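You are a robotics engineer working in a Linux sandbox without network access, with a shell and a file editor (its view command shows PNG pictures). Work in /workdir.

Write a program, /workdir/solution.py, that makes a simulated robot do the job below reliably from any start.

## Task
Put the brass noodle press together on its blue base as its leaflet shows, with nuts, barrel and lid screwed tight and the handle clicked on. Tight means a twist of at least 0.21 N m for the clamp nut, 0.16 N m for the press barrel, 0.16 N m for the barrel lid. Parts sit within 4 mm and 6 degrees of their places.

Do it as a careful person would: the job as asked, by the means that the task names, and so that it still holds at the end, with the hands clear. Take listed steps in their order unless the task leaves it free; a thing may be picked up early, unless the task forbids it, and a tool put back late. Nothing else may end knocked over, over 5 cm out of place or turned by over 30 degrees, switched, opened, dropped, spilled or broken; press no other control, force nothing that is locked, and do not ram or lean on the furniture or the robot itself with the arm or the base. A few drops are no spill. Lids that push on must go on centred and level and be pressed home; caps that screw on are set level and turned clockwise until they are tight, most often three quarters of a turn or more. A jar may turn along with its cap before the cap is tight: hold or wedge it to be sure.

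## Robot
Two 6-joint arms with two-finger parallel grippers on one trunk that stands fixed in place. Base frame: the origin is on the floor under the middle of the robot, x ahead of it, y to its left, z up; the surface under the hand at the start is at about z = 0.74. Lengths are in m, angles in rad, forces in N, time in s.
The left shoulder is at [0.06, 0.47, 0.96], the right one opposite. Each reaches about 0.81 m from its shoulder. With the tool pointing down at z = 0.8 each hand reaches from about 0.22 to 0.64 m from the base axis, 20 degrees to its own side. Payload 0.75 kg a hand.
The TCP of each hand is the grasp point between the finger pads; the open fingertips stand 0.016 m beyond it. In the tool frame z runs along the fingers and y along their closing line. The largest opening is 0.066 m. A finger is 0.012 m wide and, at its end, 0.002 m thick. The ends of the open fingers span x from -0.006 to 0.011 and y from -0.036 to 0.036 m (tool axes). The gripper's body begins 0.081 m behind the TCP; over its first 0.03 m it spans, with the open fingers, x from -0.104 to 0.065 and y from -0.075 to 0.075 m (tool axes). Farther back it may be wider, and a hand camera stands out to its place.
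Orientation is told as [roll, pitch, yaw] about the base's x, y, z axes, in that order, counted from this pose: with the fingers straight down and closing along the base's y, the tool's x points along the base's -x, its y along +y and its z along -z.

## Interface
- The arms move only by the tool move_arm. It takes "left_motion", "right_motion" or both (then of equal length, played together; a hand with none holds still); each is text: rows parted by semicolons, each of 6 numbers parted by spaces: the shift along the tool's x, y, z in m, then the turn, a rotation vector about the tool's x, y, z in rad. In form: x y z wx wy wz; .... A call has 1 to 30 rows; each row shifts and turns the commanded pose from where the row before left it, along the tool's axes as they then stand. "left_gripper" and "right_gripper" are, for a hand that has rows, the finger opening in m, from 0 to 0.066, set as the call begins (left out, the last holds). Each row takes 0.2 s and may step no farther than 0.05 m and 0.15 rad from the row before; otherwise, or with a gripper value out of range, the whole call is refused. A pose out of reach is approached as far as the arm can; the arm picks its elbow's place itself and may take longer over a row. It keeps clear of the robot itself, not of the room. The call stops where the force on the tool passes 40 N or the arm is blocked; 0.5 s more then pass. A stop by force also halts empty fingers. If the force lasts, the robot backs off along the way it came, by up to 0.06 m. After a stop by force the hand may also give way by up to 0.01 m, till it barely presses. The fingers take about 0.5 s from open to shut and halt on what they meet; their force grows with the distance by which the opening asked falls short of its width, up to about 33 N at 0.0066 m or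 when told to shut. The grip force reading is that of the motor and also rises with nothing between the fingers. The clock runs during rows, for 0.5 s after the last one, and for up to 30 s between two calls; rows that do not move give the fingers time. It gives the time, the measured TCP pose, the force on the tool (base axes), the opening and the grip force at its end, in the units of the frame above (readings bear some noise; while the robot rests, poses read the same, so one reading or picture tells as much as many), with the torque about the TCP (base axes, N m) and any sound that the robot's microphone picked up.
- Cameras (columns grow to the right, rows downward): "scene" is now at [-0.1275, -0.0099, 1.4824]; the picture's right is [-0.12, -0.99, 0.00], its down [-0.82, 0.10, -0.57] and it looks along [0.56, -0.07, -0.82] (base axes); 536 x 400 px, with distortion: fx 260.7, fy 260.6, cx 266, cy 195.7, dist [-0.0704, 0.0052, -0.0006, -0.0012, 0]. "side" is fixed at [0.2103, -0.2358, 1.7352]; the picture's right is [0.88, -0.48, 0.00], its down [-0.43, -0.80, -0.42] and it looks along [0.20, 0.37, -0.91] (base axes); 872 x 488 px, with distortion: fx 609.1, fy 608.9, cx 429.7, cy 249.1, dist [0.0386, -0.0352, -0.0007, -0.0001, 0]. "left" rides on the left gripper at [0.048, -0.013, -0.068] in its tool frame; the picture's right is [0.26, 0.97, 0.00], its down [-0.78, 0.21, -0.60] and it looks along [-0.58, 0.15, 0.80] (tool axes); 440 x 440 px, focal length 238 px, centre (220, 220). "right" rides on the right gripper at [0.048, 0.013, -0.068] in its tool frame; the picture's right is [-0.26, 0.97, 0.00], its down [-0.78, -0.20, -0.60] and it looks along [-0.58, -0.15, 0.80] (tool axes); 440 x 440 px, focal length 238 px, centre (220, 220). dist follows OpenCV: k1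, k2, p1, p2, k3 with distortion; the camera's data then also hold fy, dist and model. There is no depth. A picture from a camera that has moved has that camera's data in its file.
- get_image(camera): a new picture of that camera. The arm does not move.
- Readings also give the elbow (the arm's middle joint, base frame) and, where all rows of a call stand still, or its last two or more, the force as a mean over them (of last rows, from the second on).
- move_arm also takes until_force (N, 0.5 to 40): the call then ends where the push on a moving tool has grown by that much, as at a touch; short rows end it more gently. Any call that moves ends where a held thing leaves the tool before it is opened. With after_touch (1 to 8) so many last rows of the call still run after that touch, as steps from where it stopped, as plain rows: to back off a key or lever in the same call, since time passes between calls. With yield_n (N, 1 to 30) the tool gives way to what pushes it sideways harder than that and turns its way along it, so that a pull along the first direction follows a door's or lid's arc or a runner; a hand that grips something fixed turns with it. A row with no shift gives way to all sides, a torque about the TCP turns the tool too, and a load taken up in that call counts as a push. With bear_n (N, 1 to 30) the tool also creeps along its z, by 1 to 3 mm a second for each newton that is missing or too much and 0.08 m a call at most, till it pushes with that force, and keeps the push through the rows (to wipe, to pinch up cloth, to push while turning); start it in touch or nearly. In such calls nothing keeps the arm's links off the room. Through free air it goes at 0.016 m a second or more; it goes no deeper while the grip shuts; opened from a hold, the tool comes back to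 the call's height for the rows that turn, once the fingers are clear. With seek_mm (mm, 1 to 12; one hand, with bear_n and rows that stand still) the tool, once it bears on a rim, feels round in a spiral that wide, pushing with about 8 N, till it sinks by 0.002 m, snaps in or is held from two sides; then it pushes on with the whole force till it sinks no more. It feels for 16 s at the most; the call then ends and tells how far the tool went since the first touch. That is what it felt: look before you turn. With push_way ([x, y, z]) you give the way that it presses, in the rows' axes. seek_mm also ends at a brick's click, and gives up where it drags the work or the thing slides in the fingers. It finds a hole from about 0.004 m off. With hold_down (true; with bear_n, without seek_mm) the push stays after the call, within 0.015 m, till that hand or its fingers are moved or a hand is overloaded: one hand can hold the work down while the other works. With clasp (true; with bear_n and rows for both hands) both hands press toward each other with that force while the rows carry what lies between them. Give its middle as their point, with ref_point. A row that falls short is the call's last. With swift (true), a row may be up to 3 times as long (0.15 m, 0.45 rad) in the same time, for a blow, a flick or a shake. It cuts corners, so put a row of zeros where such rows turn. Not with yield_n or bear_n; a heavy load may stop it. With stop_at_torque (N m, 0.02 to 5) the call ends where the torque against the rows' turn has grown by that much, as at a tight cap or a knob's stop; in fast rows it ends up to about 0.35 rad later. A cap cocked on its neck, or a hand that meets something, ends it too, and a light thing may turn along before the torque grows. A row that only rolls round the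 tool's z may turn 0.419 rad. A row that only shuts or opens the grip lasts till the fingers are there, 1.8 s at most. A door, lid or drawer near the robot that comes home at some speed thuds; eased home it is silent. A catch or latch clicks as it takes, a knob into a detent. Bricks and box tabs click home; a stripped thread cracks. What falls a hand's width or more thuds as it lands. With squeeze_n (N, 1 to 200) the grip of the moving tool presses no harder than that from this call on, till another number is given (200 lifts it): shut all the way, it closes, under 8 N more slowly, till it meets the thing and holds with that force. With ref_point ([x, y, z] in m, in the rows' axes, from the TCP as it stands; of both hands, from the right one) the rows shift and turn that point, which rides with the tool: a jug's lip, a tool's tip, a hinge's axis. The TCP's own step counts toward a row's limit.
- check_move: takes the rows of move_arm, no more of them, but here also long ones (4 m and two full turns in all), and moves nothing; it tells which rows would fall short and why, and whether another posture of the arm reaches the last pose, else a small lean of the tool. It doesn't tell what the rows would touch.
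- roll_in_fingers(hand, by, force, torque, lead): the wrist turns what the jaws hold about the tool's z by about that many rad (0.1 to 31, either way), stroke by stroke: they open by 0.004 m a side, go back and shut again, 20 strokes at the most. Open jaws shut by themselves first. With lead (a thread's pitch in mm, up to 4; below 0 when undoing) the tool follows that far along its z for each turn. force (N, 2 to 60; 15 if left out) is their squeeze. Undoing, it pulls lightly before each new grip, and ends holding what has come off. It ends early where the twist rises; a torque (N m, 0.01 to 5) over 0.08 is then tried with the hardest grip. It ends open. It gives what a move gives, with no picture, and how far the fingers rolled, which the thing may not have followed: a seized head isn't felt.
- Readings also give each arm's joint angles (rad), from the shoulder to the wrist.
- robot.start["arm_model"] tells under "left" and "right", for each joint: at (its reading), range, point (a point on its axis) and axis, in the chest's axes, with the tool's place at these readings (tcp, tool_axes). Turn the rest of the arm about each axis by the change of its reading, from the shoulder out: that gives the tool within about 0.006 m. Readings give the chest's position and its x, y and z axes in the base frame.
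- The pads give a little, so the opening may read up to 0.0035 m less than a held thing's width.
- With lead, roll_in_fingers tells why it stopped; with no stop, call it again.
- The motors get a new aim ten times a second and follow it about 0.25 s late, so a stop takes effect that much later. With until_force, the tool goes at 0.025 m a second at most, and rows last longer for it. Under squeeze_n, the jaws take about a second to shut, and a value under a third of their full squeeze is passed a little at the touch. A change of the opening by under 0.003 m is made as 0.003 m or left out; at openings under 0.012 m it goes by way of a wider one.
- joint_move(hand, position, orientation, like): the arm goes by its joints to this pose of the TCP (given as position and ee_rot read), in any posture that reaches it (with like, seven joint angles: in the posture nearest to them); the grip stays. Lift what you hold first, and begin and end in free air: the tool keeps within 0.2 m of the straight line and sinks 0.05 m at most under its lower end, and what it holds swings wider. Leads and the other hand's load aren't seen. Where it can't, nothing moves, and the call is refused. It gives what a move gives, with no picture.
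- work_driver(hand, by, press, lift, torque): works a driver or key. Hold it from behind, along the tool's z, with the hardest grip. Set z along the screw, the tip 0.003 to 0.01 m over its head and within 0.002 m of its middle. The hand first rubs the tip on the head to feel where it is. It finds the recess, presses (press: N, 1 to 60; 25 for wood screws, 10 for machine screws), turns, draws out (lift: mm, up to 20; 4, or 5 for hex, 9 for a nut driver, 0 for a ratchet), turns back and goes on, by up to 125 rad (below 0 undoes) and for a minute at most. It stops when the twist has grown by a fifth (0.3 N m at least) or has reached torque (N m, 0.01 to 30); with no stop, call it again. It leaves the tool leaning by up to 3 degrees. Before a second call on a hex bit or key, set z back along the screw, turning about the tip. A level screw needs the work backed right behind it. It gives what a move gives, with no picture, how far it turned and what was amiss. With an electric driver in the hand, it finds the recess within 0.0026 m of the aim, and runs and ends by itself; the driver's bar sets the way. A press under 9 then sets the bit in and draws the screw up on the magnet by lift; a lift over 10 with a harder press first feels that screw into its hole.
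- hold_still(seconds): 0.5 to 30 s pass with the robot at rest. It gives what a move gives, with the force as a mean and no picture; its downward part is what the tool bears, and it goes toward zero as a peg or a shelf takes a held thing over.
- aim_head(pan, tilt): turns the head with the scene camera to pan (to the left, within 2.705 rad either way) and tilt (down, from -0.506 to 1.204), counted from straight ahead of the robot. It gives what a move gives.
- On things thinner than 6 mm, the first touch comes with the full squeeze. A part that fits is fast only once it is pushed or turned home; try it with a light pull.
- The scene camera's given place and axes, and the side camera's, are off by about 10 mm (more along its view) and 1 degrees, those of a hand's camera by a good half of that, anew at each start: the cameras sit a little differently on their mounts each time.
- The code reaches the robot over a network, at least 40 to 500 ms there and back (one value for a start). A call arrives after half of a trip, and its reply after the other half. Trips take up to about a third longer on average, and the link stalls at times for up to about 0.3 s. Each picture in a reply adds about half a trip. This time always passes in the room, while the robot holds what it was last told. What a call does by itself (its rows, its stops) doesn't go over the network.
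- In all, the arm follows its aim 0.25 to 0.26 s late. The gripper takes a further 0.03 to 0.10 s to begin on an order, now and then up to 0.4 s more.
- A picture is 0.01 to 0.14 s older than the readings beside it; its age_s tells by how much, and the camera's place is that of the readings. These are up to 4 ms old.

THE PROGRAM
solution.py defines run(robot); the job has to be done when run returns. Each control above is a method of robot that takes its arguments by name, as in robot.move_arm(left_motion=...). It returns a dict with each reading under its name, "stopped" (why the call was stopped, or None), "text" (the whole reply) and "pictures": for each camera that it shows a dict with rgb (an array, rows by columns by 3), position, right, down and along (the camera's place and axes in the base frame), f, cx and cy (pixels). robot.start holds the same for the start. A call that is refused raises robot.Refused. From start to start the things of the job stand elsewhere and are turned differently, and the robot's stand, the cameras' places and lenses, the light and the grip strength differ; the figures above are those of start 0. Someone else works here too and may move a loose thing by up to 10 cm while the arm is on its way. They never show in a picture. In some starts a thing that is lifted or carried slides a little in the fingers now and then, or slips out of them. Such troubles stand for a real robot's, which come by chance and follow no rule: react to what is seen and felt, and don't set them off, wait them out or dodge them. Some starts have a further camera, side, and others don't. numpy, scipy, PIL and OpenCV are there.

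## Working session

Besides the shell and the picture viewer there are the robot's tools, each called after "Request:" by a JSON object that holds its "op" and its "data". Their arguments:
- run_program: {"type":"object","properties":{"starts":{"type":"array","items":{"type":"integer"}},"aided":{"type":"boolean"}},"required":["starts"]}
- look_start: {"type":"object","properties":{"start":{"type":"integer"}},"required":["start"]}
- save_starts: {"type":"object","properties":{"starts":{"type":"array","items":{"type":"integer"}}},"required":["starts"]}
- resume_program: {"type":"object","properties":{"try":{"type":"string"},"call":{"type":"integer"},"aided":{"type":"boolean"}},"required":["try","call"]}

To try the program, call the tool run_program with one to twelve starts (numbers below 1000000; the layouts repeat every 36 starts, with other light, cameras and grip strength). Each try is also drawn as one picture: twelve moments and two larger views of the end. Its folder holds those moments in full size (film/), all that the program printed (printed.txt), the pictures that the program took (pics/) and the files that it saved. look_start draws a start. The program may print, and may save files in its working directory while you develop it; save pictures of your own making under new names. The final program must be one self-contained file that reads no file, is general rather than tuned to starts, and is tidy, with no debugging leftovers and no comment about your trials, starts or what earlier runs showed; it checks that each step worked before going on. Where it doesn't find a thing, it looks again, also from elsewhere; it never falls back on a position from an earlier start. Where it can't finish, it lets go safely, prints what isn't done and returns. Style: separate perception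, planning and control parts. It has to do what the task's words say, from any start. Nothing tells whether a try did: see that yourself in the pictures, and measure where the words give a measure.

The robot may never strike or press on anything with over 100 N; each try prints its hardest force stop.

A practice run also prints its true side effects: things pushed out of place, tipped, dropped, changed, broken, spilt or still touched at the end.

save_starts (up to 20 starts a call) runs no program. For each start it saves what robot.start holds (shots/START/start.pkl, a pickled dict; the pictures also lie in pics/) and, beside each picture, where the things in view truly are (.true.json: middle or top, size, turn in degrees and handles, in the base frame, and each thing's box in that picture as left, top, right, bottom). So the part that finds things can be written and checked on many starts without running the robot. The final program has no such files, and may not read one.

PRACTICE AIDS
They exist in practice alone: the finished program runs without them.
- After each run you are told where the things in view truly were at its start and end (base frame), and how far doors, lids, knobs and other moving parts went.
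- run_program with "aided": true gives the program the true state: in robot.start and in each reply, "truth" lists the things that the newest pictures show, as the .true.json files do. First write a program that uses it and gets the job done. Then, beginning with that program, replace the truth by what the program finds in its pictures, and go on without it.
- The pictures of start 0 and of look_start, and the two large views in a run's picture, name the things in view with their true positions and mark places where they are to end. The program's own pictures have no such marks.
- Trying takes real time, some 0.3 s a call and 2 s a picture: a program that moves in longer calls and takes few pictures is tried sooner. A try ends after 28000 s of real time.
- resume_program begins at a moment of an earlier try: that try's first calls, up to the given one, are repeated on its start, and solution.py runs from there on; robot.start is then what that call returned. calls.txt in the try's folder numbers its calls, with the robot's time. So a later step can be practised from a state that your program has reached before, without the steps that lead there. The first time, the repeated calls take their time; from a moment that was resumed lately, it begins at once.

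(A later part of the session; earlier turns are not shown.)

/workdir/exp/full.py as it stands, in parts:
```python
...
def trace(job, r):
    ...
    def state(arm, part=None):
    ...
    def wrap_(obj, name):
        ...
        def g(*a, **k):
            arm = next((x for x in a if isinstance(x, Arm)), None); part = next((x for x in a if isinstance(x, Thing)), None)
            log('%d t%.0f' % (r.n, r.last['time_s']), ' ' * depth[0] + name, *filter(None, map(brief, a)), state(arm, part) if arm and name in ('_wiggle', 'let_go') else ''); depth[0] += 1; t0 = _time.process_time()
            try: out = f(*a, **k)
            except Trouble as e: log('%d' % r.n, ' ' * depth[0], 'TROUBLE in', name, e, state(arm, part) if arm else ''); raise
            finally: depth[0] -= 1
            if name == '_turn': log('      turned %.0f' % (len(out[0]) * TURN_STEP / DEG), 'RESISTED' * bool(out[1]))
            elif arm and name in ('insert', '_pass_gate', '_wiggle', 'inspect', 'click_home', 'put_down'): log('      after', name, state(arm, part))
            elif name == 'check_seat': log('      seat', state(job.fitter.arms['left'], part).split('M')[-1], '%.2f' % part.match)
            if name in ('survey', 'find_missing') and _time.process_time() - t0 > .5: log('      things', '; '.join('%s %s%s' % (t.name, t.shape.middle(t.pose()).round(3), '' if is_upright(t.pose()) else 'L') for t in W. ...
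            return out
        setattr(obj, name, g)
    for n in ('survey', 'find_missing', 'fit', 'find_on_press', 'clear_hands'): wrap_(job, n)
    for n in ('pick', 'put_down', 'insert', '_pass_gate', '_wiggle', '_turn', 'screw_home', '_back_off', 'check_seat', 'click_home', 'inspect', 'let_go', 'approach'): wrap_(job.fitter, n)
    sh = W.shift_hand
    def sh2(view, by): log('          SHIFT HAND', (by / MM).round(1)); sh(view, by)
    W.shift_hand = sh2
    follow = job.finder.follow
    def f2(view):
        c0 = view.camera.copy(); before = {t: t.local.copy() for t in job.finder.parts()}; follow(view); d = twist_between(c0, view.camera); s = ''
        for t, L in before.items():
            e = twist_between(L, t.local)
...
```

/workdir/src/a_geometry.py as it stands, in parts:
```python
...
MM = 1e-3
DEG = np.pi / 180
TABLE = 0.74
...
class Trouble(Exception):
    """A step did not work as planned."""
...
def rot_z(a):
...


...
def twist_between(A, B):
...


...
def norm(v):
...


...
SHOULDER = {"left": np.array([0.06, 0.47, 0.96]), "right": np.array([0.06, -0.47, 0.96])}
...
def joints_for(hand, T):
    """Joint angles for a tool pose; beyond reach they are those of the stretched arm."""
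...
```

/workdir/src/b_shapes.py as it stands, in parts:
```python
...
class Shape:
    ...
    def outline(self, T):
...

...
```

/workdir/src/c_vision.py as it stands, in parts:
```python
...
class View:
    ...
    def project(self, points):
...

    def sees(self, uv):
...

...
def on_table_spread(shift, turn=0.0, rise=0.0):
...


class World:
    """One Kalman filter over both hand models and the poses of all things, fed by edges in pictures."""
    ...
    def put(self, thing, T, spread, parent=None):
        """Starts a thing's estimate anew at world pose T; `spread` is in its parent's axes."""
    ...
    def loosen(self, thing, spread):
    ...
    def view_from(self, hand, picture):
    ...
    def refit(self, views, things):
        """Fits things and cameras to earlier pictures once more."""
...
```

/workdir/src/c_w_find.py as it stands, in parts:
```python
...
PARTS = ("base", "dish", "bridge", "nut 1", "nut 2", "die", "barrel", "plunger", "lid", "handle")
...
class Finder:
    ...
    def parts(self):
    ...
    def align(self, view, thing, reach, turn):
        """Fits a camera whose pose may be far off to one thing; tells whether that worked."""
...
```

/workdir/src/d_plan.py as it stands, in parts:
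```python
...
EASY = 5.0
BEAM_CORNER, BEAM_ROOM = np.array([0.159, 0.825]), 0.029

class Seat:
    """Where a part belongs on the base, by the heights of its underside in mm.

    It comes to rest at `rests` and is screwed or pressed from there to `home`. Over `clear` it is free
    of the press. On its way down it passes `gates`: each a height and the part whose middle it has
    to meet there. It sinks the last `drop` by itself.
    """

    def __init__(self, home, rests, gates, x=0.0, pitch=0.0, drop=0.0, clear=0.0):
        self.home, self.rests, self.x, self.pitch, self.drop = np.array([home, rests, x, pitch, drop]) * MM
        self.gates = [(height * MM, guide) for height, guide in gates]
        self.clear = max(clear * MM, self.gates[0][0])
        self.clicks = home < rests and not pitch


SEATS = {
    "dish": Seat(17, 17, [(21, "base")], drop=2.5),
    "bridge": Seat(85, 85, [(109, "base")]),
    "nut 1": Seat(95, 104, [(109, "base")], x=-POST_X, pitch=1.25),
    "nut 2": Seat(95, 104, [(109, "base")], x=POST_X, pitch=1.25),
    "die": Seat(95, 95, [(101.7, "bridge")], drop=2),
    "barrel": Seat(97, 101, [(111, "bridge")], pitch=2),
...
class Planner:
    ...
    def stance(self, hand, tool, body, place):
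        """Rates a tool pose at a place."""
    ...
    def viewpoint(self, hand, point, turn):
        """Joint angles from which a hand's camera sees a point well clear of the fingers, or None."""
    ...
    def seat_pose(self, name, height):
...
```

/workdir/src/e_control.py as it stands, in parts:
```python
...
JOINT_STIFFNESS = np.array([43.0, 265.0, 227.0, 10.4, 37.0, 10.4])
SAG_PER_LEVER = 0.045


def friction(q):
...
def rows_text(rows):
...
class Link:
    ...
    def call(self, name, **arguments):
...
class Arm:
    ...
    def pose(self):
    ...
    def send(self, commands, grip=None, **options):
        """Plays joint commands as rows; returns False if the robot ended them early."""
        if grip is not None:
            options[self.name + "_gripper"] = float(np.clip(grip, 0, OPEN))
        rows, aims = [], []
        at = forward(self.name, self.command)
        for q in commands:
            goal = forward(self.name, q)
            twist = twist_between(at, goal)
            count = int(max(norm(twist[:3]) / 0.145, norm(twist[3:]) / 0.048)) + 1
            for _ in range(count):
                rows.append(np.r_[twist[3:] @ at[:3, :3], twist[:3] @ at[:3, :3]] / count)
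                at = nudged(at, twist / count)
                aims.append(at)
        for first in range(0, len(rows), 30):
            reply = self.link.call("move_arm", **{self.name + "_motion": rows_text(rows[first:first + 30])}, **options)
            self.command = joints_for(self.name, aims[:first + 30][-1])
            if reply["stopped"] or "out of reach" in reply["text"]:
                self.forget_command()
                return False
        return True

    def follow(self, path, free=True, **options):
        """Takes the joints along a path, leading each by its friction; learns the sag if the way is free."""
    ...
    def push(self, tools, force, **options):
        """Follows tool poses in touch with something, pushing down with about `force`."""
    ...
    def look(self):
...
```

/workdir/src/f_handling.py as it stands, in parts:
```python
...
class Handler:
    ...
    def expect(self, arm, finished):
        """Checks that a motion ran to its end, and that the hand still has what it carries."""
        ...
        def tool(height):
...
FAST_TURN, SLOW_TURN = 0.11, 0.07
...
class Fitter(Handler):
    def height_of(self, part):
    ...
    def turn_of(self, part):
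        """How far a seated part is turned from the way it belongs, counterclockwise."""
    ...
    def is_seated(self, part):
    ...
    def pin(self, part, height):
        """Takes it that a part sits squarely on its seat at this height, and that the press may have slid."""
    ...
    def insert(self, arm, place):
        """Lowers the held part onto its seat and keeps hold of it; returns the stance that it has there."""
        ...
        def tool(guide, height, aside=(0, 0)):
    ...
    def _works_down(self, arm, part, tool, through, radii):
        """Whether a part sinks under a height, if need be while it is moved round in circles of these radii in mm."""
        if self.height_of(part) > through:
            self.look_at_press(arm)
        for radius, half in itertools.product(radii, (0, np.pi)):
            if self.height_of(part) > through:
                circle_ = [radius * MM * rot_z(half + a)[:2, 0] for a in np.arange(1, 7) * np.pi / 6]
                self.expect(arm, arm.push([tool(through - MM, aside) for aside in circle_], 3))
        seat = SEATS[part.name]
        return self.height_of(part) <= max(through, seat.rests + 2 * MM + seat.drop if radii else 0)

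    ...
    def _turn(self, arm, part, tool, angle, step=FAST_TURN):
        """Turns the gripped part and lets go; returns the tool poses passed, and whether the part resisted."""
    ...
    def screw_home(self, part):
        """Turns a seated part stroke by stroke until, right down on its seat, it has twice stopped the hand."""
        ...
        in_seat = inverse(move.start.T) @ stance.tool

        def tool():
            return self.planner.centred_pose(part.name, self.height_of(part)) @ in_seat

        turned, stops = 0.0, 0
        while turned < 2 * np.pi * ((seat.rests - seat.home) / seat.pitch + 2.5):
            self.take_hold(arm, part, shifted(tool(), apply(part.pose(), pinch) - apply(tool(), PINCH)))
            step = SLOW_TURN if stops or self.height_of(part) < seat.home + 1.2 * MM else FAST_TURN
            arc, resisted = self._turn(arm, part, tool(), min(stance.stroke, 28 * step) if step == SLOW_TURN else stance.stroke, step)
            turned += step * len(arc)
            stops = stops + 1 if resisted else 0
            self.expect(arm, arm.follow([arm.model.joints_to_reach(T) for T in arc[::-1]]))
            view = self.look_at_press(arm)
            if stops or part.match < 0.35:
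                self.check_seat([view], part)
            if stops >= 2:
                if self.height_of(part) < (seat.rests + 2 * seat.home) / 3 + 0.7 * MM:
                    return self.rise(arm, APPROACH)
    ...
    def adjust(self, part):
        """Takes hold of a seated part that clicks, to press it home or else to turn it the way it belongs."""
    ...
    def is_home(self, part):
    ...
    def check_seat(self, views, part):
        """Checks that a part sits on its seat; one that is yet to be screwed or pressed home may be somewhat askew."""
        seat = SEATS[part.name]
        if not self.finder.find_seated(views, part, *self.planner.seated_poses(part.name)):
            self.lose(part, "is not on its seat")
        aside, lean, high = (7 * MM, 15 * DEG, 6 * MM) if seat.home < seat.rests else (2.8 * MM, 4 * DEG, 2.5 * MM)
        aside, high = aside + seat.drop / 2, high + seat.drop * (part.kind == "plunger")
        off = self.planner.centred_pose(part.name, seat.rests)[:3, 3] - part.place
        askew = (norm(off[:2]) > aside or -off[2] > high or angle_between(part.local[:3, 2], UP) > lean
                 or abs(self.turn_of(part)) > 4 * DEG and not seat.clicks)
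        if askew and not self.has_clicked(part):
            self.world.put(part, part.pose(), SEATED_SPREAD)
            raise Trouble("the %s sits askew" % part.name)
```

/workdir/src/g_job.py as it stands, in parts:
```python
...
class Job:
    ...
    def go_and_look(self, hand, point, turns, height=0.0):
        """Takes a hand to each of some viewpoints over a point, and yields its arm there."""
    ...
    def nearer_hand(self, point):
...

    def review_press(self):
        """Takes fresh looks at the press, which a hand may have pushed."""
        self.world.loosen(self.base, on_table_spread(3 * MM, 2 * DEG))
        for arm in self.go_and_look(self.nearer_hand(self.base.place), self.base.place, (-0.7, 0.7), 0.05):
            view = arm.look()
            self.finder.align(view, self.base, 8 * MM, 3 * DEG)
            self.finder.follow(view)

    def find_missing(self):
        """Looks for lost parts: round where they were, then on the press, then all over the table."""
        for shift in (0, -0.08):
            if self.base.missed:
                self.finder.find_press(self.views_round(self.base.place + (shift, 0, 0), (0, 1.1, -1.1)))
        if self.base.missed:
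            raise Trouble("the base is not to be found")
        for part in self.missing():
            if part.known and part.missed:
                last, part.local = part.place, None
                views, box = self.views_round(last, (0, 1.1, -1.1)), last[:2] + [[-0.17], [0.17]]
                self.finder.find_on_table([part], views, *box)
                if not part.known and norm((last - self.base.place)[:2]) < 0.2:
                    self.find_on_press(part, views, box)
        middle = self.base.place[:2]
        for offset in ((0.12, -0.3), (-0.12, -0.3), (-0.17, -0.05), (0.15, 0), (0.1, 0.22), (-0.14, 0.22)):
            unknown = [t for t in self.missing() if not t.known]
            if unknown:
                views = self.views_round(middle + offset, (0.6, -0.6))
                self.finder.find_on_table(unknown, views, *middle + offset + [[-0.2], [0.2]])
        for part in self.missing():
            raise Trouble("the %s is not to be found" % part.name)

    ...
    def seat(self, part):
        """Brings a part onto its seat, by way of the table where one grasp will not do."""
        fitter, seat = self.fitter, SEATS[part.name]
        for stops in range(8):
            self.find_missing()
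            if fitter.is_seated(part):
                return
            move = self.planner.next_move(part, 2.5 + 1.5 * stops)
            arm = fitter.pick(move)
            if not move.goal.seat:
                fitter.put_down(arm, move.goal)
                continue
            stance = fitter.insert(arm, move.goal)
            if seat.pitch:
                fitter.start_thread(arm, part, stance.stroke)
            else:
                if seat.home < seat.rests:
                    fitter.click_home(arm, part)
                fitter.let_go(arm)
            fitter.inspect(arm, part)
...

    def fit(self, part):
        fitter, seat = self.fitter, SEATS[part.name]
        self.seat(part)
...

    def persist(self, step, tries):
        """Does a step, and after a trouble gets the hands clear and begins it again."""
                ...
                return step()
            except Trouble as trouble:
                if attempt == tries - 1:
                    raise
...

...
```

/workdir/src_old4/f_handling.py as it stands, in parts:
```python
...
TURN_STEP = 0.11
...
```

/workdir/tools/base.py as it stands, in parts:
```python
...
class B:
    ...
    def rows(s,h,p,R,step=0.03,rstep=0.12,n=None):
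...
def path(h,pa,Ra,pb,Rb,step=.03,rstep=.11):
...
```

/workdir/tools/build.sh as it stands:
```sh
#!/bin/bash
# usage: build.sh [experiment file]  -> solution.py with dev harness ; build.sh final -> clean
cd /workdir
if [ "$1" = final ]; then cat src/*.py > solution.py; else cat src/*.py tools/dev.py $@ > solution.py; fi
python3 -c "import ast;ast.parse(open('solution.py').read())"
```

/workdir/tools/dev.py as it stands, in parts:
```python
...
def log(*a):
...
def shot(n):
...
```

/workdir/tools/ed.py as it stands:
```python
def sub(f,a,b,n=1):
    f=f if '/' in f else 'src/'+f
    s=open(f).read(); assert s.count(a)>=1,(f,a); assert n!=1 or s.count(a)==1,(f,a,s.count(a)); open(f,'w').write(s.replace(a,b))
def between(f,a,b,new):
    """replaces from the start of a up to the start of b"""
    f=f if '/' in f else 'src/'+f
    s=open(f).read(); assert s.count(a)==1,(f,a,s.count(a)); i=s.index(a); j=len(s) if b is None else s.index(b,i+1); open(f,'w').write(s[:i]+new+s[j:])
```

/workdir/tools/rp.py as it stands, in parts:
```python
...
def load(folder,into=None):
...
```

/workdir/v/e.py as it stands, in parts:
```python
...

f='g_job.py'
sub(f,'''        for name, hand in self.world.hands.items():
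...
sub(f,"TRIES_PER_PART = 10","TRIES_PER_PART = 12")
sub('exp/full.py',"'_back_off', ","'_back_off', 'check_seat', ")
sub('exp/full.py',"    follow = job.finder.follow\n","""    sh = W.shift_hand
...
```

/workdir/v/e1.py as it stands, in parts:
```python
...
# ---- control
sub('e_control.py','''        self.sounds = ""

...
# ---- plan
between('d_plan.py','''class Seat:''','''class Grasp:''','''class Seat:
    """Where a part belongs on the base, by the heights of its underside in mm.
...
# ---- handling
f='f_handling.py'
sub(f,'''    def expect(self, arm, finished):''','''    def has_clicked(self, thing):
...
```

```bash
cd /workdir && grep -h -A1 "check_seat plunger" runs/01[6-9]*/dev.txt runs/02*/dev.txt | grep -v "^--" | grep -v "check_seat plunger" | head -30; sed -n 352,363p runs/020_start116/dev.txt; grep -h -A1 "check_seat handle" runs/01[6-9]*/dev.txt runs/02*/dev.txt | grep -v "^--" | grep -v "check_seat handle" | head -30; cat tools/dev.py
```

```text
624     TROUBLE in check_seat the plunger sits askew 
      seat 0.01 plunger[  0.    0.8 110.8] lean[-0.7  0. ] 0.67
      seat -0.02 plunger[  0.2  -0.1 110.3] lean[ 0.2 -0.3] 0.76
      seat -0.08 plunger[  1.   -0.5 110.7] lean[-0.4  0.2] 0.69
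      seat -0.03 plunger[  0.5   0.4 110.9] lean[-0.1  0.1] 0.74
      seat 0.06 plunger[  0.3  -0.4 111. ] lean[-0.3  0. ] 0.60
610        look r 0.0deg 0.5mm br:0.73 nu2:0.48 ba:0.71 pl*0.68
610 t1204   _pass_gate right plunger 0.192 0.185 
614        look r 0.0deg 0.4mm br:0.73 nu2:0.46 ba:0.58 pl*0.70
      after _pass_gate w10.8 F[11 11  2] M-0.01 plunger[ -0.6   2.2 182.6] lean[ 0.3 -0.5]
      after insert w10.8 F[6 5 9] M-0.08
620 t1220  let_go right w10.8 F[6 5 9] M-0.08
622 t1222  inspect right plunger 
624        look r 0.2deg 0.3mm br:0.73 nu2:0.47 ba:0.71 pl:0.51
624 t1223   check_seat plunger 
624     TROUBLE in check_seat the plunger sits askew 
624    TROUBLE in inspect the plunger sits askew w33.5 F[-1 -1 -5] M0.11 plunger[ -1.4   3.5 112.6] lean[-0.2  0.5]
624   TROUBLE in fit the plunger sits askew 
      seat 0.01 handle[  0.5   0.6 224.5] lean[-1.6 -0. ] 0.79
      seat -0.02 handle[  1.3  -1.4 225.3] lean[-0.1  0.3] 0.60
879     TROUBLE in check_seat the handle sits askew 
      seat 0.02 handle[  0.1   1.4 224.4] lean[ 0.3 -0.3] 0.79
1051     TROUBLE in check_seat the handle sits askew 


# ---- development harness (not part of the final program) ----
import pickle as _pickle, glob as _glob, time as _time, os as _os


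def load_log(folder, pictures=True):
    """The recorded calls of a try, with pictures."""
    f = open(folder + '/log.pkl', 'rb'); first = _pickle.load(f)
    if isinstance(first, tuple): start, calls = first[:2]
    else:
        start, calls = first, []
        while True:
            try: calls.append(_pickle.load(f))
            except EOFError: break
    if pictures:
        for name, kw, reply in calls: decode(reply)
    return start, calls


def decode(reply):
    for cam, pic in (reply.get('pictures') or {}).items():
        if 'png' in pic: pic['rgb'] = cv2.imdecode(pic.pop('png'), 1)
    return reply


LOG = None
def log(*a):
    if LOG: print(*a, file=LOG, flush=True)


class DevRobot:
    def __init__(self, robot, replay=None, upto=0):
        self.robot = robot; self.n = 0; self.queue = []; self.last = None
        self.Refused = robot.Refused if robot else RuntimeError
        if replay:
            self.start, calls = load_log(replay, False); self.queue = calls[:upto] if upto else calls
        else: self.start = robot.start
        self.file = open('log.pkl', 'wb') if robot else None
        self.keep(dict(self.start)); self.last = self.start

    def keep(self, what):
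        if self.file: _pickle.dump(what, self.file); self.file.flush()

    def __getattr__(self, name):
        def call(**kw):
            if self.queue:
                n, k, reply = self.queue.pop(0); self.keep((n, k, reply)); reply = decode(reply)
                if n != name: raise SystemExit(f'replay mismatch at call {self.n+1}: {n} was {name}')
            elif self.robot is None: raise SystemExit('end of log')
            else:
                reply = dict(getattr(self.robot, name)(**kw)); keep = dict(reply)
                if reply.get('pictures'):
                    keep['pictures'] = {c: {**{k: v for k, v in p.items() if k != 'rgb'}, 'png': cv2.imencode('.png', np.asarray(p['rgb']))[1]} for c, p in reply['pictures'].items()}
                self.keep((name, kw, keep))
            self.n += 1
            if 'time_s' in reply and name != 'get_image': self.last = reply
            for l in reply['text'].split('\n'):
                k = l.split(':')[0]
                if (k not in reply or isinstance(reply[k], str)) and 'mean force' not in k and l != 'taken' and 'stops so far' not in k: log(f'   !! [{self.n}] {l[:200]}')
            return reply
        return call


def overlay(world, view, things=None, z=1):
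    im = cv2.resize(view.rgb[..., ::-1], None, fx=z, fy=z, interpolation=cv2.INTER_CUBIC)
    im = (255 * (im / 255.) ** .8).astype(np.uint8)
    for t in things or world.known():
        e = world.visible_edges(view, t.shape, t.pose(), t)
        if not len(e): continue
        loc = moved_edges(inverse(view.camera), e); uv, n, _ = view.trace(loc[:, :3], loc[:, 3:6])
        k = view.sees(uv) & (loc[:, 2] > .02)
        if not k.any(): continue
        _, w = view.match(uv[k], n[k], 1.)
        for u, ww in zip(uv[k], w):
            cv2.circle(im, tuple(np.round(((u + .5) * z - .5) * 8).astype(int)), 5, (0, 255, 0) if ww > .3 else (0, 0, 255), -1, cv2.LINE_AA, 3)
    return im


np.set_printoptions(precision=4, suppress=True, linewidth=200)
TRUE_NAMES = {'base': 'press base', 'dish': 'enamel dish', 'bridge': 'press bridge', 'die': 'pierced die', 'barrel': 'press barrel', 'plunger': 'plunger', 'lid': 'barrel lid', 'handle': 'cross handle'}


def true_poses(things):
    """name -> pose, from a truth list."""
    out = {}; back = {v: k for k, v in TRUE_NAMES.items()}; back.update({'pot stand': 'stand', 'press leaflet': 'leaflet', 'flame spreader': 'spreader', 'filler cap': 'cap', 'wick knob': 'knob'})
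    for t in things:
        n = back.get(t['name'])
        if t['name'] == 'clamp nut': n = 'nut 2' if 'nut 1' in out else 'nut 1'
        if n is None: continue
        R = rot_z(t['yaw'] * DEG) @ rot_y(t['tilt'] * DEG)
        out[n] = pose(R, np.array(t['centre']) - R[:, 2] * t['size'][2] / 2)
        if t['tilt'] < 3 and t['foot_top_z'][0] < .7415: out[n][2, 3] = TABLE
    return out


def shot(n):
    import json
    start = _pickle.load(open('/workdir/shots/%d/start.pkl' % n, 'rb')); things = []
    for f in _glob.glob('/workdir/shots/%d/pics/*.true.json' % n):
        d = json.load(open(f))
        for t in (d if isinstance(d, list) else d['things']):
            if not any(u['name'] == t['name'] and norm(np.array(u['centre']) - t['centre']) < .005 for u in things): things.append(t)
    return start, true_poses(things)
```

```bash
cd /workdir && cat > v/e2.py <<'EOF'
import sys; sys.path.insert(0,'tools')
from ed import *
f='f_handling.py'
sub(f,'''        """Checks that a part sits on its seat; one that is yet to be screwed or pressed home may be somewhat askew."""''','''        """Checks that a part sits on its seat."""''')
between(f,'''        aside, lean, high = (7 * MM''','''        off = self.planner''','''        aside, lean, high = seat.play
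''')
sub(f,'''                circle_ = [radius * MM * rot_z(half + a)[:2, 0] for a in np.arange(1, 7) * np.pi / 6]
                self.expect(arm, arm.push([tool(through - MM, aside) for aside in circle_], 3))''','''                asides = [radius * MM * rot_z(half + a)[:2, 0] for a in np.arange(1, 7) * np.pi / 6]
                self.expect(arm, arm.push([tool(through - MM, aside) for aside in asides], 3))''')
sub(f,'''            step = SLOW_TURN if stops or self.height_of(part) < seat.home + 1.2 * MM else FAST_TURN
            arc, resisted = self._turn(arm, part, tool(), min(stance.stroke, 28 * step) if step == SLOW_TURN else stance.stroke, step)
''','''            step = SLOW_TURN if stops or self.height_of(part) < seat.home + 1.2 * MM else FAST_TURN
            arc, resisted = self._turn(arm, part, tool(), min(stance.stroke, (ROWS_PER_CALL - 1.5) * step), step)
''')
sub('e_control.py','''SAG_PER_LEVER = 0.045
''','''SAG_PER_LEVER = 0.045
ROWS_PER_CALL = 30
''')
sub('e_control.py','''        for first in range(0, len(rows), 30):
            reply = self.link.call("move_arm", **{self.name + "_motion": rows_text(rows[first:first + 30])}, **options)
            self.command = joints_for(self.name, aims[:first + 30][-1])
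''','''        for first in range(0, len(rows), ROWS_PER_CALL):
            batch = slice(first, first + ROWS_PER_CALL)
            reply = self.link.call("move_arm", **{self.name + "_motion": rows_text(rows[batch])}, **options)
            self.command = joints_for(self.name, aims[batch][-1])
''')
f='d_plan.py'
sub(f,'''    to meet there. It sinks the last `drop` by itself.
''','''    to meet there. It sinks the last `drop` by itself. `play` is how far aside, aslant and above its
    seat it may seem to sit.
''')
sub(f,'''drop=0.0, clear=0.0):''','''drop=0.0, clear=0.0, play=LOOSE):''')
sub(f,'''        self.clicks = home < rests and not pitch
''','''        self.clicks, self.play = home < rests and not pitch, play
''')
sub(f,'''BEAM_CORNER, BEAM''','''SNUG, LOOSE = (2.8 * MM, 4 * DEG, 2.5 * MM), (7 * MM, 15 * DEG, 6 * MM)
BEAM_CORNER, BEAM''')
sub(f,'drop=2.5),','drop=2.5, play=SNUG),')
sub(f,'Seat(85, 85, [(109, "base")])','Seat(85, 85, [(109, "base")], play=SNUG)')
sub(f,'drop=2),','drop=2, play=SNUG),')
f='g_job.py'
between(f,'''    def review_press(self):''','''    def find_missing(''','''    def review_press(self):
        """Takes fresh looks at the press, which a hand may have pushed; returns the views."""
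        self.world.loosen(self.base, on_table_spread(3 * MM, 2 * DEG))
        hand, views = self.nearer_hand(self.base.place), []
        height = 0.12 if self.fitter.is_seated(self.world["lid"]) else 0.05
        for arm in self.go_and_look(hand, self.base.place, (-0.7, 0.7), height):
            views.append(arm.look())
            self.finder.align(views[-1], self.base, 8 * MM, 3 * DEG)
            self.finder.follow(views[-1])
        return views

''')
sub(f,'''                if seat.home < seat.rests:
''','''                if seat.clicks:
''')
between(f,'''    def fit(self, part):''','''    def persist(''','''    def bring_in_line(self, part):
        """Sees to it that a seated part that clicks is home, and turned the way it belongs."""
        for attempt in range(7):
            views = self.review_press()
            self.fitter.check_seat(views, part)
            self.world.refit(views, self.finder.parts())
            if self.fitter.is_home(part) and abs(self.fitter.turn_of(part)) < (2.5 + 0.3 * attempt) * DEG:
                return
            self.fitter.adjust(part)
        raise Trouble("the %s does not come to its place" % part.name)

    def fit(self, part):
        seat = SEATS[part.name]
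        self.seat(part)
        if seat.pitch:
            self.fitter.screw_home(part)
        elif seat.clicks:
            self.bring_in_line(part)
        self.fitter.pin(part, seat.home)
        self.done.append(part.name)

''')
s=open('exp/full.py').read()
s=s.replace("name in ('_wiggle', 'let_go')","name in ('let_go',)")
s=s.replace("len(out[0]) * TURN_STEP / DEG","sum(norm(twist_between(p, q)[:3]) for p, q in itertools.pairwise(out[0])) / DEG")
s=s.replace("elif arm and name in ('insert', '_pass_gate', '_wiggle', 'inspect', 'click_home', 'put_down'): log('      after', name, state(arm, part))","elif arm and name in ('insert', '_works_down', 'inspect', 'click_home', 'put_down'): log('      after', name, state(arm, part), *([out, a[-1]] if name == '_works_down' else []))")
s=s.replace("'_pass_gate', '_wiggle', '_turn'","'_pass_gate', '_works_down', 'adjust', '_turn'")
s=s.replace("'find_on_press', 'clear_hands')","'find_on_press', 'clear_hands', 'review_press')")
s=s.replace("'%.2f' % part.match)","'%.2f' % part.match, 'turn %.1f' % (job.fitter.turn_of(part) / DEG))")
open('exp/full.py','w').write(s)
EOF
python3 v/e2.py; cat tools/p2.py | head -40
```

```text
import glob,sys,time
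exec(''.join(open(f).read() for f in sorted(glob.glob('/workdir/src/[a-d]*.py')))+open('/workdir/tools/dev.py').read())
for n in map(int,sys.argv[1:]):
    start,P=shot(n); t0=time.time()
    P={**_pickle.load(open('/workdir/v/leaf.pkl','rb')).get(n,{}),**P}
    if 'leaflet' not in P: P['leaflet']=pose(rot_z(-np.pi/2),(max([P['base'][0,3]+.2]+[P[k][0,3]+.15 for k in PARTS if abs(P[k][1,3]-P['base'][1,3]-.04)<.23]),P['base'][1,3]+.04,TABLE))
    W=World(start,list(P)); pl=Planner(W); out=[]
    for k,T in P.items(): W.put(W[k],T,on_table_spread(.001))
    ex=P['stand'][0,3]-.245 if 'stand' in P else min(P[k][0,3] for k in PARTS if k in P)-.05; ly=max(P[k][1,3] for k in PARTS if k in P)+.07
    W.table=cv2.convexHull(np.float32([(ex,ly),(ex,-.6),(.9,-.6),(.9,ly)]))
    for name,seat in SEATS.items():
        if name not in P: out.append(name+' ?'); continue
        t=W[name]; s=name[:3]+' '
        try:
            for k in range(7):
                m=pl.next_move(t,2.5+2*k); st=m.start.stance(m.hand,m.grasp); g=m.goal.stance(m.hand,m.grasp)
                s+='%s%.0f'%(m.hand.name[0],m.cost)+('' if is_upright(m.goal.T) else 'L')
                W.put(m.goal.thing,m.goal.T,on_table_spread(.001))
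                if m.goal.thing is not t: s+='(%s)'%m.goal.thing.name
                if m.goal.T[2,3]>TABLE+.01 and is_upright(m.goal.T): break
                s+='>'
            s+=' t%.0f'%(angle_between(g.tool[:3,2],-UP)/DEG)
            if seat.pitch: h=pl.hold_in_place(t); s+=' s%.0f/%.0f'%(g.stroke/DEG,h.start.stance(h.hand,h.grasp).stroke/DEG)
        except Trouble as e:
            s+='FAIL'; here=Place(pl,t,t.pose()); se=pl.seat_place(t)
            f=lambda p,ly:[(h.name[0],round(angle_between(p.stance(h,g).tool[:3,2],-UP)/DEG),round(p.stance(h,g).cost,1)) for h in W.hands.values() for g in grasps_for(t.kind,ly) if p.stance(h,g).cost<np.inf]
            print('   ',n,name,'at',t.place,'axis',t.pose()[:3,2],'leaf',P['leaflet'][:2,3],'here',f(here,not is_upright(here.T))[:8],'seat',f(se,False)[:8],'spots',len(pl.free_spots(t,t.place,[np.eye(4)])))
        W.put(t,pl.seat_pose(name,seat.home),on_table_spread(.001)); out.append(s)
    print(n,'%.0fs'%(time.time()-t0),' | '.join(out),flush=True)
```

```bash
cd /workdir && cat > v/e3.py <<'EOF'
import sys; sys.path.insert(0,'tools')
from ed import *
f='f_handling.py'
sub(f,'''            step = SLOW_TURN if stops or self.height_of(part) < seat.home + 1.2 * MM else FAST_TURN
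            arc, resisted = self._turn(arm, part, tool(), min(stance.stroke, (ROWS_PER_CALL - 1.5) * step), step)
''','''            nearly_home = stops or self.height_of(part) < seat.home + 1.2 * MM
            angle, step = (min(stance.stroke, 110 * DEG), SLOW_TURN) if nearly_home else (stance.stroke, FAST_TURN)
            arc, resisted = self._turn(arm, part, tool(), angle, step)
''')
EOF
python3 v/e3.py
cat > v/vp.py <<'EOF'
import glob,sys,time
exec(''.join(open(f).read() for f in sorted(glob.glob('/workdir/src/[a-d]*.py')))+open('/workdir/tools/dev.py').read())
for n in range(0,36):
    try: start,P=shot(n)
    except Exception as e: continue
    P={**_pickle.load(open('/workdir/v/leaf.pkl','rb')).get(n,{}),**P}
    if 'leaflet' not in P: P['leaflet']=pose(rot_z(-np.pi/2),(max([P['base'][0,3]+.2]+[P[k][0,3]+.15 for k in PARTS if k in P and abs(P[k][1,3]-P['base'][1,3]-.04)<.23]),P['base'][1,3]+.04,TABLE))
    W=World(start,list(set(P)|set(PARTS))); pl=Planner(W)
    for k,T in P.items(): W.put(W[k],T,on_table_spread(.001))
    for name,seat in SEATS.items(): W.put(W[name],pl.seat_pose(name,seat.home),on_table_spread(.001))
    b=W['base'].place; hand=min(W.hands.values(), key=lambda h: norm(SHOULDER[h.name][:2] - b[:2])); s='%d %s %s'%(n,b[:2].round(2),hand.name[0])
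    for h in (.05,.12,.16,.2):
        s+=' | '
        for turn in (-.7,.7):
            q=pl.viewpoint(hand,np.r_[b[:2],TABLE+h],turn)
            if q is None: s+=' --      '; continue
            hand.joints=q; v=W.view_from(hand,start['pictures'][hand.name])
            f=lambda t: v.sees(v.project(t.shape.outline(t.pose()))).mean()
            s+=' %.1f/%.1f'%(f(W['handle']),f(W['base']))
    print(s)
EOF
python3 v/vp.py; grep -h "heard" runs/0*/dev.txt | sed 's/.*\] //' | sort | uniq -c | sort -rn | head -20
```

```text
0 [0.51 0.08] l |  0.9/1.0 1.0/0.9 |  0.9/1.0 1.0/0.9 |  1.0/1.0 1.0/0.8 |  1.0/1.0 1.0/0.8
1 [0.46 0.08] l |  0.9/1.0 1.0/0.9 |  0.9/1.0 1.0/0.9 |  1.0/1.0 1.0/0.9 |  1.0/1.0 1.0/0.8
2 [0.53 0.12] l |  0.9/1.0 1.0/0.9 |  0.9/1.0 1.0/0.9 |  1.0/1.0 1.0/0.8 |  1.0/1.0 1.0/0.8
3 [ 0.46 -0.09] r |  0.9/1.0 1.0/0.9 |  0.9/1.0 1.0/0.9 |  1.0/1.0 1.0/0.9 |  1.0/1.0 1.0/0.8
4 [0.42 0.01] l |  0.9/1.0 1.0/0.9 |  0.9/1.0 1.0/0.9 |  0.9/1.0 1.0/0.8 |  1.0/1.0 1.0/0.7
5 [0.57 0.07] l |  0.8/1.0 0.9/0.9 |  0.9/1.0 1.0/0.9 |  1.0/1.0 1.0/0.9 |  1.0/0.9 1.0/0.6
6 [0.47 0.07] l |  0.9/1.0 1.0/0.9 |  0.9/1.0 1.0/0.9 |  1.0/1.0 1.0/0.9 |  1.0/1.0 1.0/0.8
7 [ 0.58 -0.04] r |  0.8/1.0 0.9/0.9 |  0.9/1.0 1.0/0.9 |  1.0/0.9 1.0/0.7 |  1.0/0.9 1.0/0.6
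8 [ 0.5  -0.05] r |  0.9/1.0 1.0/0.9 |  0.9/1.0 1.0/0.9 |  1.0/1.0 1.0/0.8 |  1.0/1.0 1.0/0.8
9 [0.49 0.06] l |  1.0/0.9 0.9/1.0 |  1.0/0.9 1.0/1.0 |  1.0/0.8 1.0/1.0 |  1.0/0.8 1.0/0.9
10 [ 0.55 -0.02] r |  0.8/1.0 0.9/0.9 |  0.9/1.0 1.0/0.9 |  1.0/0.9 1.0/0.7 |  1.0/0.9 1.0/0.6
11 [0.43 0.11] l |  0.9/1.0 1.0/1.0 |  1.0/1.0 1.0/1.0 |  1.0/1.0 1.0/0.9 |  1.0/1.0 1.0/0.9
12 [ 0.47 -0.12] r |  1.0/1.0 1.0/1.0 |  1.0/0.9 1.0/1.0 |  1.0/0.9 1.0/1.0 |  1.0/0.9 1.0/1.0
13 [0.43 0.12] l |  0.8/1.0 1.0/1.0 |  1.0/1.0 1.0/1.0 |  1.0/1.0 1.0/0.9 |  1.0/1.0 1.0/0.9
14 [0.5  0.09] l |  0.9/1.0 1.0/0.9 |  0.9/1.0 1.0/0.9 |  1.0/1.0 1.0/0.8 |  1.0/1.0 1.0/0.8
15 [0.49 0.06] l |  0.9/1.0 1.0/0.9 |  0.9/1.0 1.0/0.9 |  1.0/1.0 1.0/0.8 |  1.0/1.0 1.0/0.8
16 [ 0.43 -0.03] r |  0.9/1.0 1.0/0.9 |  0.9/1.0 1.0/0.9 |  1.0/1.0 1.0/0.8 |  1.0/1.0 1.0/0.8
17 [ 0.33 -0.  ] r |  1.0/1.0 0.9/1.0 |  1.0/0.9 1.0/1.0 |  1.0/0.9 1.0/1.0 |  1.0/0.9 1.0/1.0
18 [ 0.59 -0.09] r |  0.9/0.9 0.9/1.0 |  1.0/0.9 1.0/0.9 |  1.0/0.9 1.0/0.9 |  1.0/0.8 1.0/0.7
19 [ 0.51 -0.03] r |  0.9/1.0 0.9/0.9 |  0.9/1.0 1.0/0.9 |  1.0/1.0 1.0/0.8 |  1.0/0.9 1.0/0.6
20 [0.43 0.03] l |  0.9/1.0 1.0/1.0 |  0.9/1.0 1.0/0.9 |  1.0/1.0 1.0/0.8 |  1.0/1.0 1.0/0.8
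21 [0.41 0.12] l |  0.8/1.0 1.0/1.0 |  0.9/1.0 1.0/1.0 |  1.0/1.0 1.0/1.0 |  1.0/1.0 1.0/0.9
22 [0.51 0.08] l |  0.9/1.0 1.0/0.9 |  0.9/1.0 1.0/0.9 |  1.0/1.0 1.0/0.8 |  1.0/1.0 1.0/0.8
23 [0.35 0.03] l |  0.9/1.0 1.0/1.0 |  0.9/1.0 1.0/0.9 |  1.0/1.0 1.0/0.9 |  1.0/1.0 1.0/0.9
24 [ 0.53 -0.08] r |  0.9/1.0 1.0/0.9 |  0.9/1.0 1.0/0.9 |  1.0/1.0 1.0/0.8 |  1.0/1.0 1.0/0.8
25 [0.39 0.12] l |  0.8/1.0 1.0/1.0 |  0.9/1.0 1.0/1.0 |  1.0/1.0 1.0/1.0 |  1.0/1.0 1.0/0.9
26 [0.53 0.07] l |  0.9/1.0 1.0/0.9 |  0.9/1.0 1.0/0.9 |  1.0/1.0 1.0/0.8 |  1.0/1.0 1.0/0.8
27 [ 0.36 -0.04] r |  0.8/1.0 1.0/1.0 |  0.9/1.0 1.0/0.9 |  1.0/1.0 1.0/0.9 |  1.0/1.0 1.0/0.9
28 [0.37 0.05] l |  0.8/1.0 1.0/1.0 |  0.9/1.0 1.0/0.9 |  1.0/1.0 1.0/0.9 |  1.0/1.0 1.0/0.9
29 [0.43 0.12] l |  0.8/1.0 1.0/1.0 |  0.9/1.0 1.0/1.0 |  1.0/1.0 1.0/0.9 |  1.0/1.0 1.0/0.9
30 [0.4  0.03] l |  0.9/1.0 1.0/0.9 |  0.9/1.0 1.0/0.9 |  1.0/1.0 1.0/0.9 |  1.0/1.0 1.0/0.8
31 [0.37 0.03] l |  0.9/1.0 1.0/1.0 |  0.9/1.0 1.0/0.9 |  0.9/1.0 1.0/0.9 |  1.0/1.0 1.0/0.9
32 [ 0.48 -0.06] r |  1.0/0.9 0.9/1.0 |  1.0/0.9 1.0/1.0 |  1.0/0.8 1.0/1.0 |  1.0/0.8 1.0/0.9
33 [ 0.46 -0.02] r |  0.9/1.0 1.0/0.9 |  0.9/1.0 1.0/0.9 |  1.0/1.0 1.0/0.8 |  1.0/1.0 1.0/0.8
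34 [ 0.39 -0.02] r |  1.0/1.0 0.9/1.0 |  1.0/0.9 1.0/1.0 |  1.0/0.9 1.0/1.0 |  1.0/0.8 1.0/0.9
35 [0.58 0.03] l |  0.8/1.0 1.0/0.9 |  0.9/1.0 1.0/0.8 |  0.9/1.0 1.0/0.7 |  1.0/0.9 1.0/0.6
     11 heard: snap
      1 heard: thud
```

```bash
cd /workdir && cat > v/e4.py <<'EOF'
import sys; sys.path.insert(0,'tools')
from ed import *
sub('g_job.py','''        except Trouble as trouble:
            print("Given up''','''        except Exception as trouble:
            print("Given up''')
sub('exp/full.py','''            finally: depth[0] -= 1''','''            except Exception: import traceback; log('CRASH', traceback.format_exc()); raise
            finally: depth[0] -= 1''')
EOF
python3 v/e4.py; tools/build.sh exp/full.py; python3 -m pyflakes solution.py 2>&1 | head
```

```text
python3.13: No module named pyflakes
```

Request:
{"op": "run_program", "data": {"starts": [143,73,75,77]}}

```text
start 143: the program ran to its end; ended at 1960 s after 942 calls; force stops 0; side effects: none; picture: runs/022_start143/film.png
truly, at the start (base frame, m): press base middle [0.583, 0.03, 0.794], turned -83.0 degrees; enamel dish middle [0.555, 0.243, 0.755], turned -159.0 degrees; press bridge middle [0.399, 0.063, 0.748], turned 47.0 degrees; pierced die middle [0.403, -0.148, 0.748], turned 44.0 degrees; plunger middle [0.471, -0.082, 0.803], turned 166.0 degrees; clamp nut middle [0.635, -0.146, 0.747], turned 140.0 degrees; clamp nut middle [0.45, 0.227, 0.747], turned -76.0 degrees; press barrel middle [0.64, -0.297, 0.767], turned 99.0 degrees; barrel lid middle [0.538, -0.161, 0.749], turned -151.0 degrees; cross handle middle [0.382, -0.261, 0.754], turned -1.0 degrees; flame spreader middle [0.375, -0.415, 0.754], turned -90.0 degrees; pot stand middle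 [0.535, -0.48, 0.811], turned -90.0 degrees
truly, at the end (base frame, m): press base middle [0.582, 0.029, 0.794], turned -83.0 degrees; enamel dish middle [0.582, 0.03, 0.772], turned -149.0 degrees; press bridge middle [0.582, 0.029, 0.833], turned 97.0 degrees; pierced die middle [0.581, 0.029, 0.843], turned -60.0 degrees; plunger middle [0.582, 0.029, 0.914], turned -169.0 degrees; clamp nut middle [0.573, 0.107, 0.842], turned 152.0 degrees; clamp nut middle [0.592, -0.048, 0.842], turned -143.0 degrees; press barrel middle [0.582, 0.029, 0.884], turned 7.0 degrees; barrel lid middle [0.582, 0.029, 0.93], turned -35.0 degrees; cross handle middle [0.582, 0.029, 0.979], turned 97.0 degrees; pot stand middle [0.535, -0.48, 0.811], turned -90.0 degrees; flame spreader middle [0.375, -0.415, 0.754], turned -90.0 degrees; filler cap middle [0.375, -0.5, 0.748], turned 90.0 degrees; wick knob middle [0.375, -0.575, 0.749], turned 90.0 degrees
Once more, since the lid is not where it was.
The press is put together.

start 73: the program ran to its end; ended at 1567 s after 685 calls; force stops 0; side effects: none; picture: runs/022_start73/film.png
truly, at the start (base frame, m): press base middle [0.46, 0.075, 0.794], turned -90.0 degrees; enamel dish middle [0.481, 0.328, 0.755], turned 4.0 degrees; press bridge middle [0.337, 0.299, 0.748], turned 109.0 degrees; pierced die middle [0.393, -0.122, 0.748], turned -48.0 degrees; plunger middle [0.447, -0.195, 0.803], turned 178.0 degrees; clamp nut middle [0.491, -0.088, 0.747], turned -87.0 degrees; clamp nut middle [0.322, 0.159, 0.747], turned -31.0 degrees; press barrel middle [0.559, -0.184, 0.767], turned -82.0 degrees; barrel lid middle [0.575, 0.097, 0.749], turned -165.0 degrees; cross handle middle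 [0.269, -0.049, 0.754], turned 34.0 degrees; flame spreader middle [0.325, -0.315, 0.754], turned -90.0 degrees; pot stand middle [0.485, -0.38, 0.811], turned -90.0 degrees; filler cap middle [0.325, -0.4, 0.748], turned 90.0 degrees; press leaflet middle [0.746, 0.159, 0.873], turned -91.0 degrees; wick knob middle [0.325, -0.475, 0.749], turned 90.0 degrees
truly, at the end (base frame, m): press base middle [0.46, 0.074, 0.794], turned -90.0 degrees; enamel dish middle [0.46, 0.073, 0.772], turned -24.0 degrees; press bridge middle [0.459, 0.075, 0.833], turned -90.0 degrees; pierced die middle [0.459, 0.075, 0.843], turned -65.0 degrees; plunger middle [0.458, 0.075, 0.914], turned -67.0 degrees; clamp nut middle [0.459, 0.152, 0.842], turned 82.0 degrees; clamp nut middle [0.46, -0.004, 0.842], turned -64.0 degrees; press barrel middle [0.459, 0.075, 0.884], turned -139.0 degrees; barrel lid middle [0.459, 0.075, 0.93], turned -176.0 degrees; cross handle middle [0.458, 0.075, 0.979], turned 89.0 degrees; pot stand middle [0.485, -0.38, 0.811], turned -90.0 degrees; filler cap middle [0.325, -0.4, 0.748], turned 90.0 degrees; wick knob middle [0.325, -0.475, 0.749], turned 90.0 degrees; flame spreader middle [0.325, -0.315, 0.754], turned -90.0 degrees
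The press is put together.

start 75: the program ran to its end; ended at 2642 s after 978 calls; force stops 0; side effects: tambi handle on the floor; picture: runs/022_start75/film.png
truly, at the start (base frame, m): press base middle [0.459, -0.093, 0.794], turned -87.0 degrees; enamel dish middle [0.546, 0.11, 0.755], turned 1.0 degrees; press bridge middle [0.357, 0.153, 0.748], turned -68.0 degrees; pierced die middle [0.58, -0.095, 0.748], turned -49.0 degrees; plunger middle [0.372, -0.298, 0.803], turned 16.0 degrees; clamp nut middle [0.332, -0.028, 0.747], turned 130.0 degrees; clamp nut middle [0.291, -0.116, 0.747], turned 33.0 degrees; press barrel middle [0.501, -0.288, 0.767], turned -15.0 degrees; barrel lid middle [0.607, -0.3, 0.749], turned 73.0 degrees; cross handle middle [0.309, -0.213, 0.754], turned -142.0 degrees; pot stand middle [0.485, -0.48, 0.811], turned -90.0 degrees; flame spreader middle [0.325, -0.415, 0.754], turned -90.0 degrees; filler cap middle [0.325, -0.5, 0.748], turned 90.0 degrees
truly, at the end (base frame, m): press base middle [0.459, -0.093, 0.794], turned -88.0 degrees; enamel dish middle [0.459, -0.093, 0.772], turned -84.0 degrees; press bridge middle [0.459, -0.092, 0.833], turned 92.0 degrees; pierced die middle [0.459, -0.093, 0.843], turned -41.0 degrees; plunger middle [0.458, -0.092, 0.914], turned -162.0 degrees; clamp nut middle [0.462, -0.17, 0.842], turned -99.0 degrees; clamp nut middle [0.455, -0.015, 0.842], turned -57.0 degrees; press barrel middle [0.459, -0.092, 0.884], turned 168.0 degrees; barrel lid middle [0.459, -0.092, 0.93], turned 149.0 degrees; cross handle middle [0.265, -0.11, 0.014], turned 22.0 degrees; pot stand middle [0.485, -0.48, 0.811], turned -90.0 degrees; flame spreader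 middle [0.325, -0.415, 0.754], turned -90.0 degrees; filler cap middle [0.325, -0.5, 0.748], turned 90.0 degrees; wick knob middle [0.325, -0.575, 0.749], turned 90.0 degrees
Once more, since the bridge does not go down to its seat.
Once more, since the handle slipped out of the fingers.
Once more, since the handle is not to be found.
Once more, since the handle is not to be found.
Once more, since the handle is not to be found.
Once more, since the handle is not to be found.
Once more, since the handle is not to be found.
Once more, since the handle is not to be found.
Once more, since the handle is not to be found.
Once more, since the handle is not to be found.
Once more, since the handle is not to be found.
Once more, since the handle is not to be found.
Given up, since the handle is not to be found. Not done: handle.

start 77: the program ran to its end; ended at 1756 s after 863 calls; force stops 0; side effects: none; picture: runs/022_start77/film.png
truly, at the start (base frame, m): press base middle [0.566, 0.066, 0.794], turned -99.0 degrees; enamel dish middle [0.554, 0.278, 0.755], turned -100.0 degrees; press bridge middle [0.386, 0.235, 0.748], turned -70.0 degrees; pierced die middle [0.557, -0.272, 0.748], turned -128.0 degrees; plunger middle [0.662, -0.287, 0.803], turned 36.0 degrees; clamp nut middle [0.44, 0.097, 0.747], turned -129.0 degrees; clamp nut middle [0.404, -0.004, 0.747], turned 165.0 degrees; press barrel middle [0.627, -0.186, 0.767], turned -176.0 degrees; barrel lid middle [0.395, -0.183, 0.749], turned 1.0 degrees; cross handle middle [0.486, -0.102, 0.754], turned 164.0 degrees; flame spreader middle [0.375, -0.365, 0.754], turned -90.0 degrees; pot stand middle [0.535, -0.43, 0.811], turned -90.0 degrees; filler cap middle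 [0.375, -0.45, 0.748], turned 90.0 degrees
truly, at the end (base frame, m): press base middle [0.566, 0.065, 0.794], turned -98.0 degrees; enamel dish middle [0.566, 0.066, 0.772], turned -166.0 degrees; press bridge middle [0.565, 0.064, 0.833], turned 82.0 degrees; pierced die middle [0.566, 0.064, 0.843], turned -58.0 degrees; plunger middle [0.566, 0.064, 0.914], turned 157.0 degrees; clamp nut middle [0.577, 0.142, 0.842], turned -29.0 degrees; clamp nut middle [0.555, -0.012, 0.842], turned 94.0 degrees; press barrel middle [0.565, 0.064, 0.884], turned -124.0 degrees; barrel lid middle [0.565, 0.064, 0.93], turned 146.0 degrees; cross handle middle [0.566, 0.064, 0.979], turned -98.0 degrees; pot stand middle [0.535, -0.43, 0.811], turned -90.0 degrees; filler cap middle [0.375, -0.45, 0.748], turned 90.0 degrees; flame spreader middle [0.375, -0.365, 0.754], turned -90.0 degrees; wick knob middle [0.375, -0.525, 0.749], turned 90.0 degrees
Once more, since the bridge is not where it was.
The press is put together.
```

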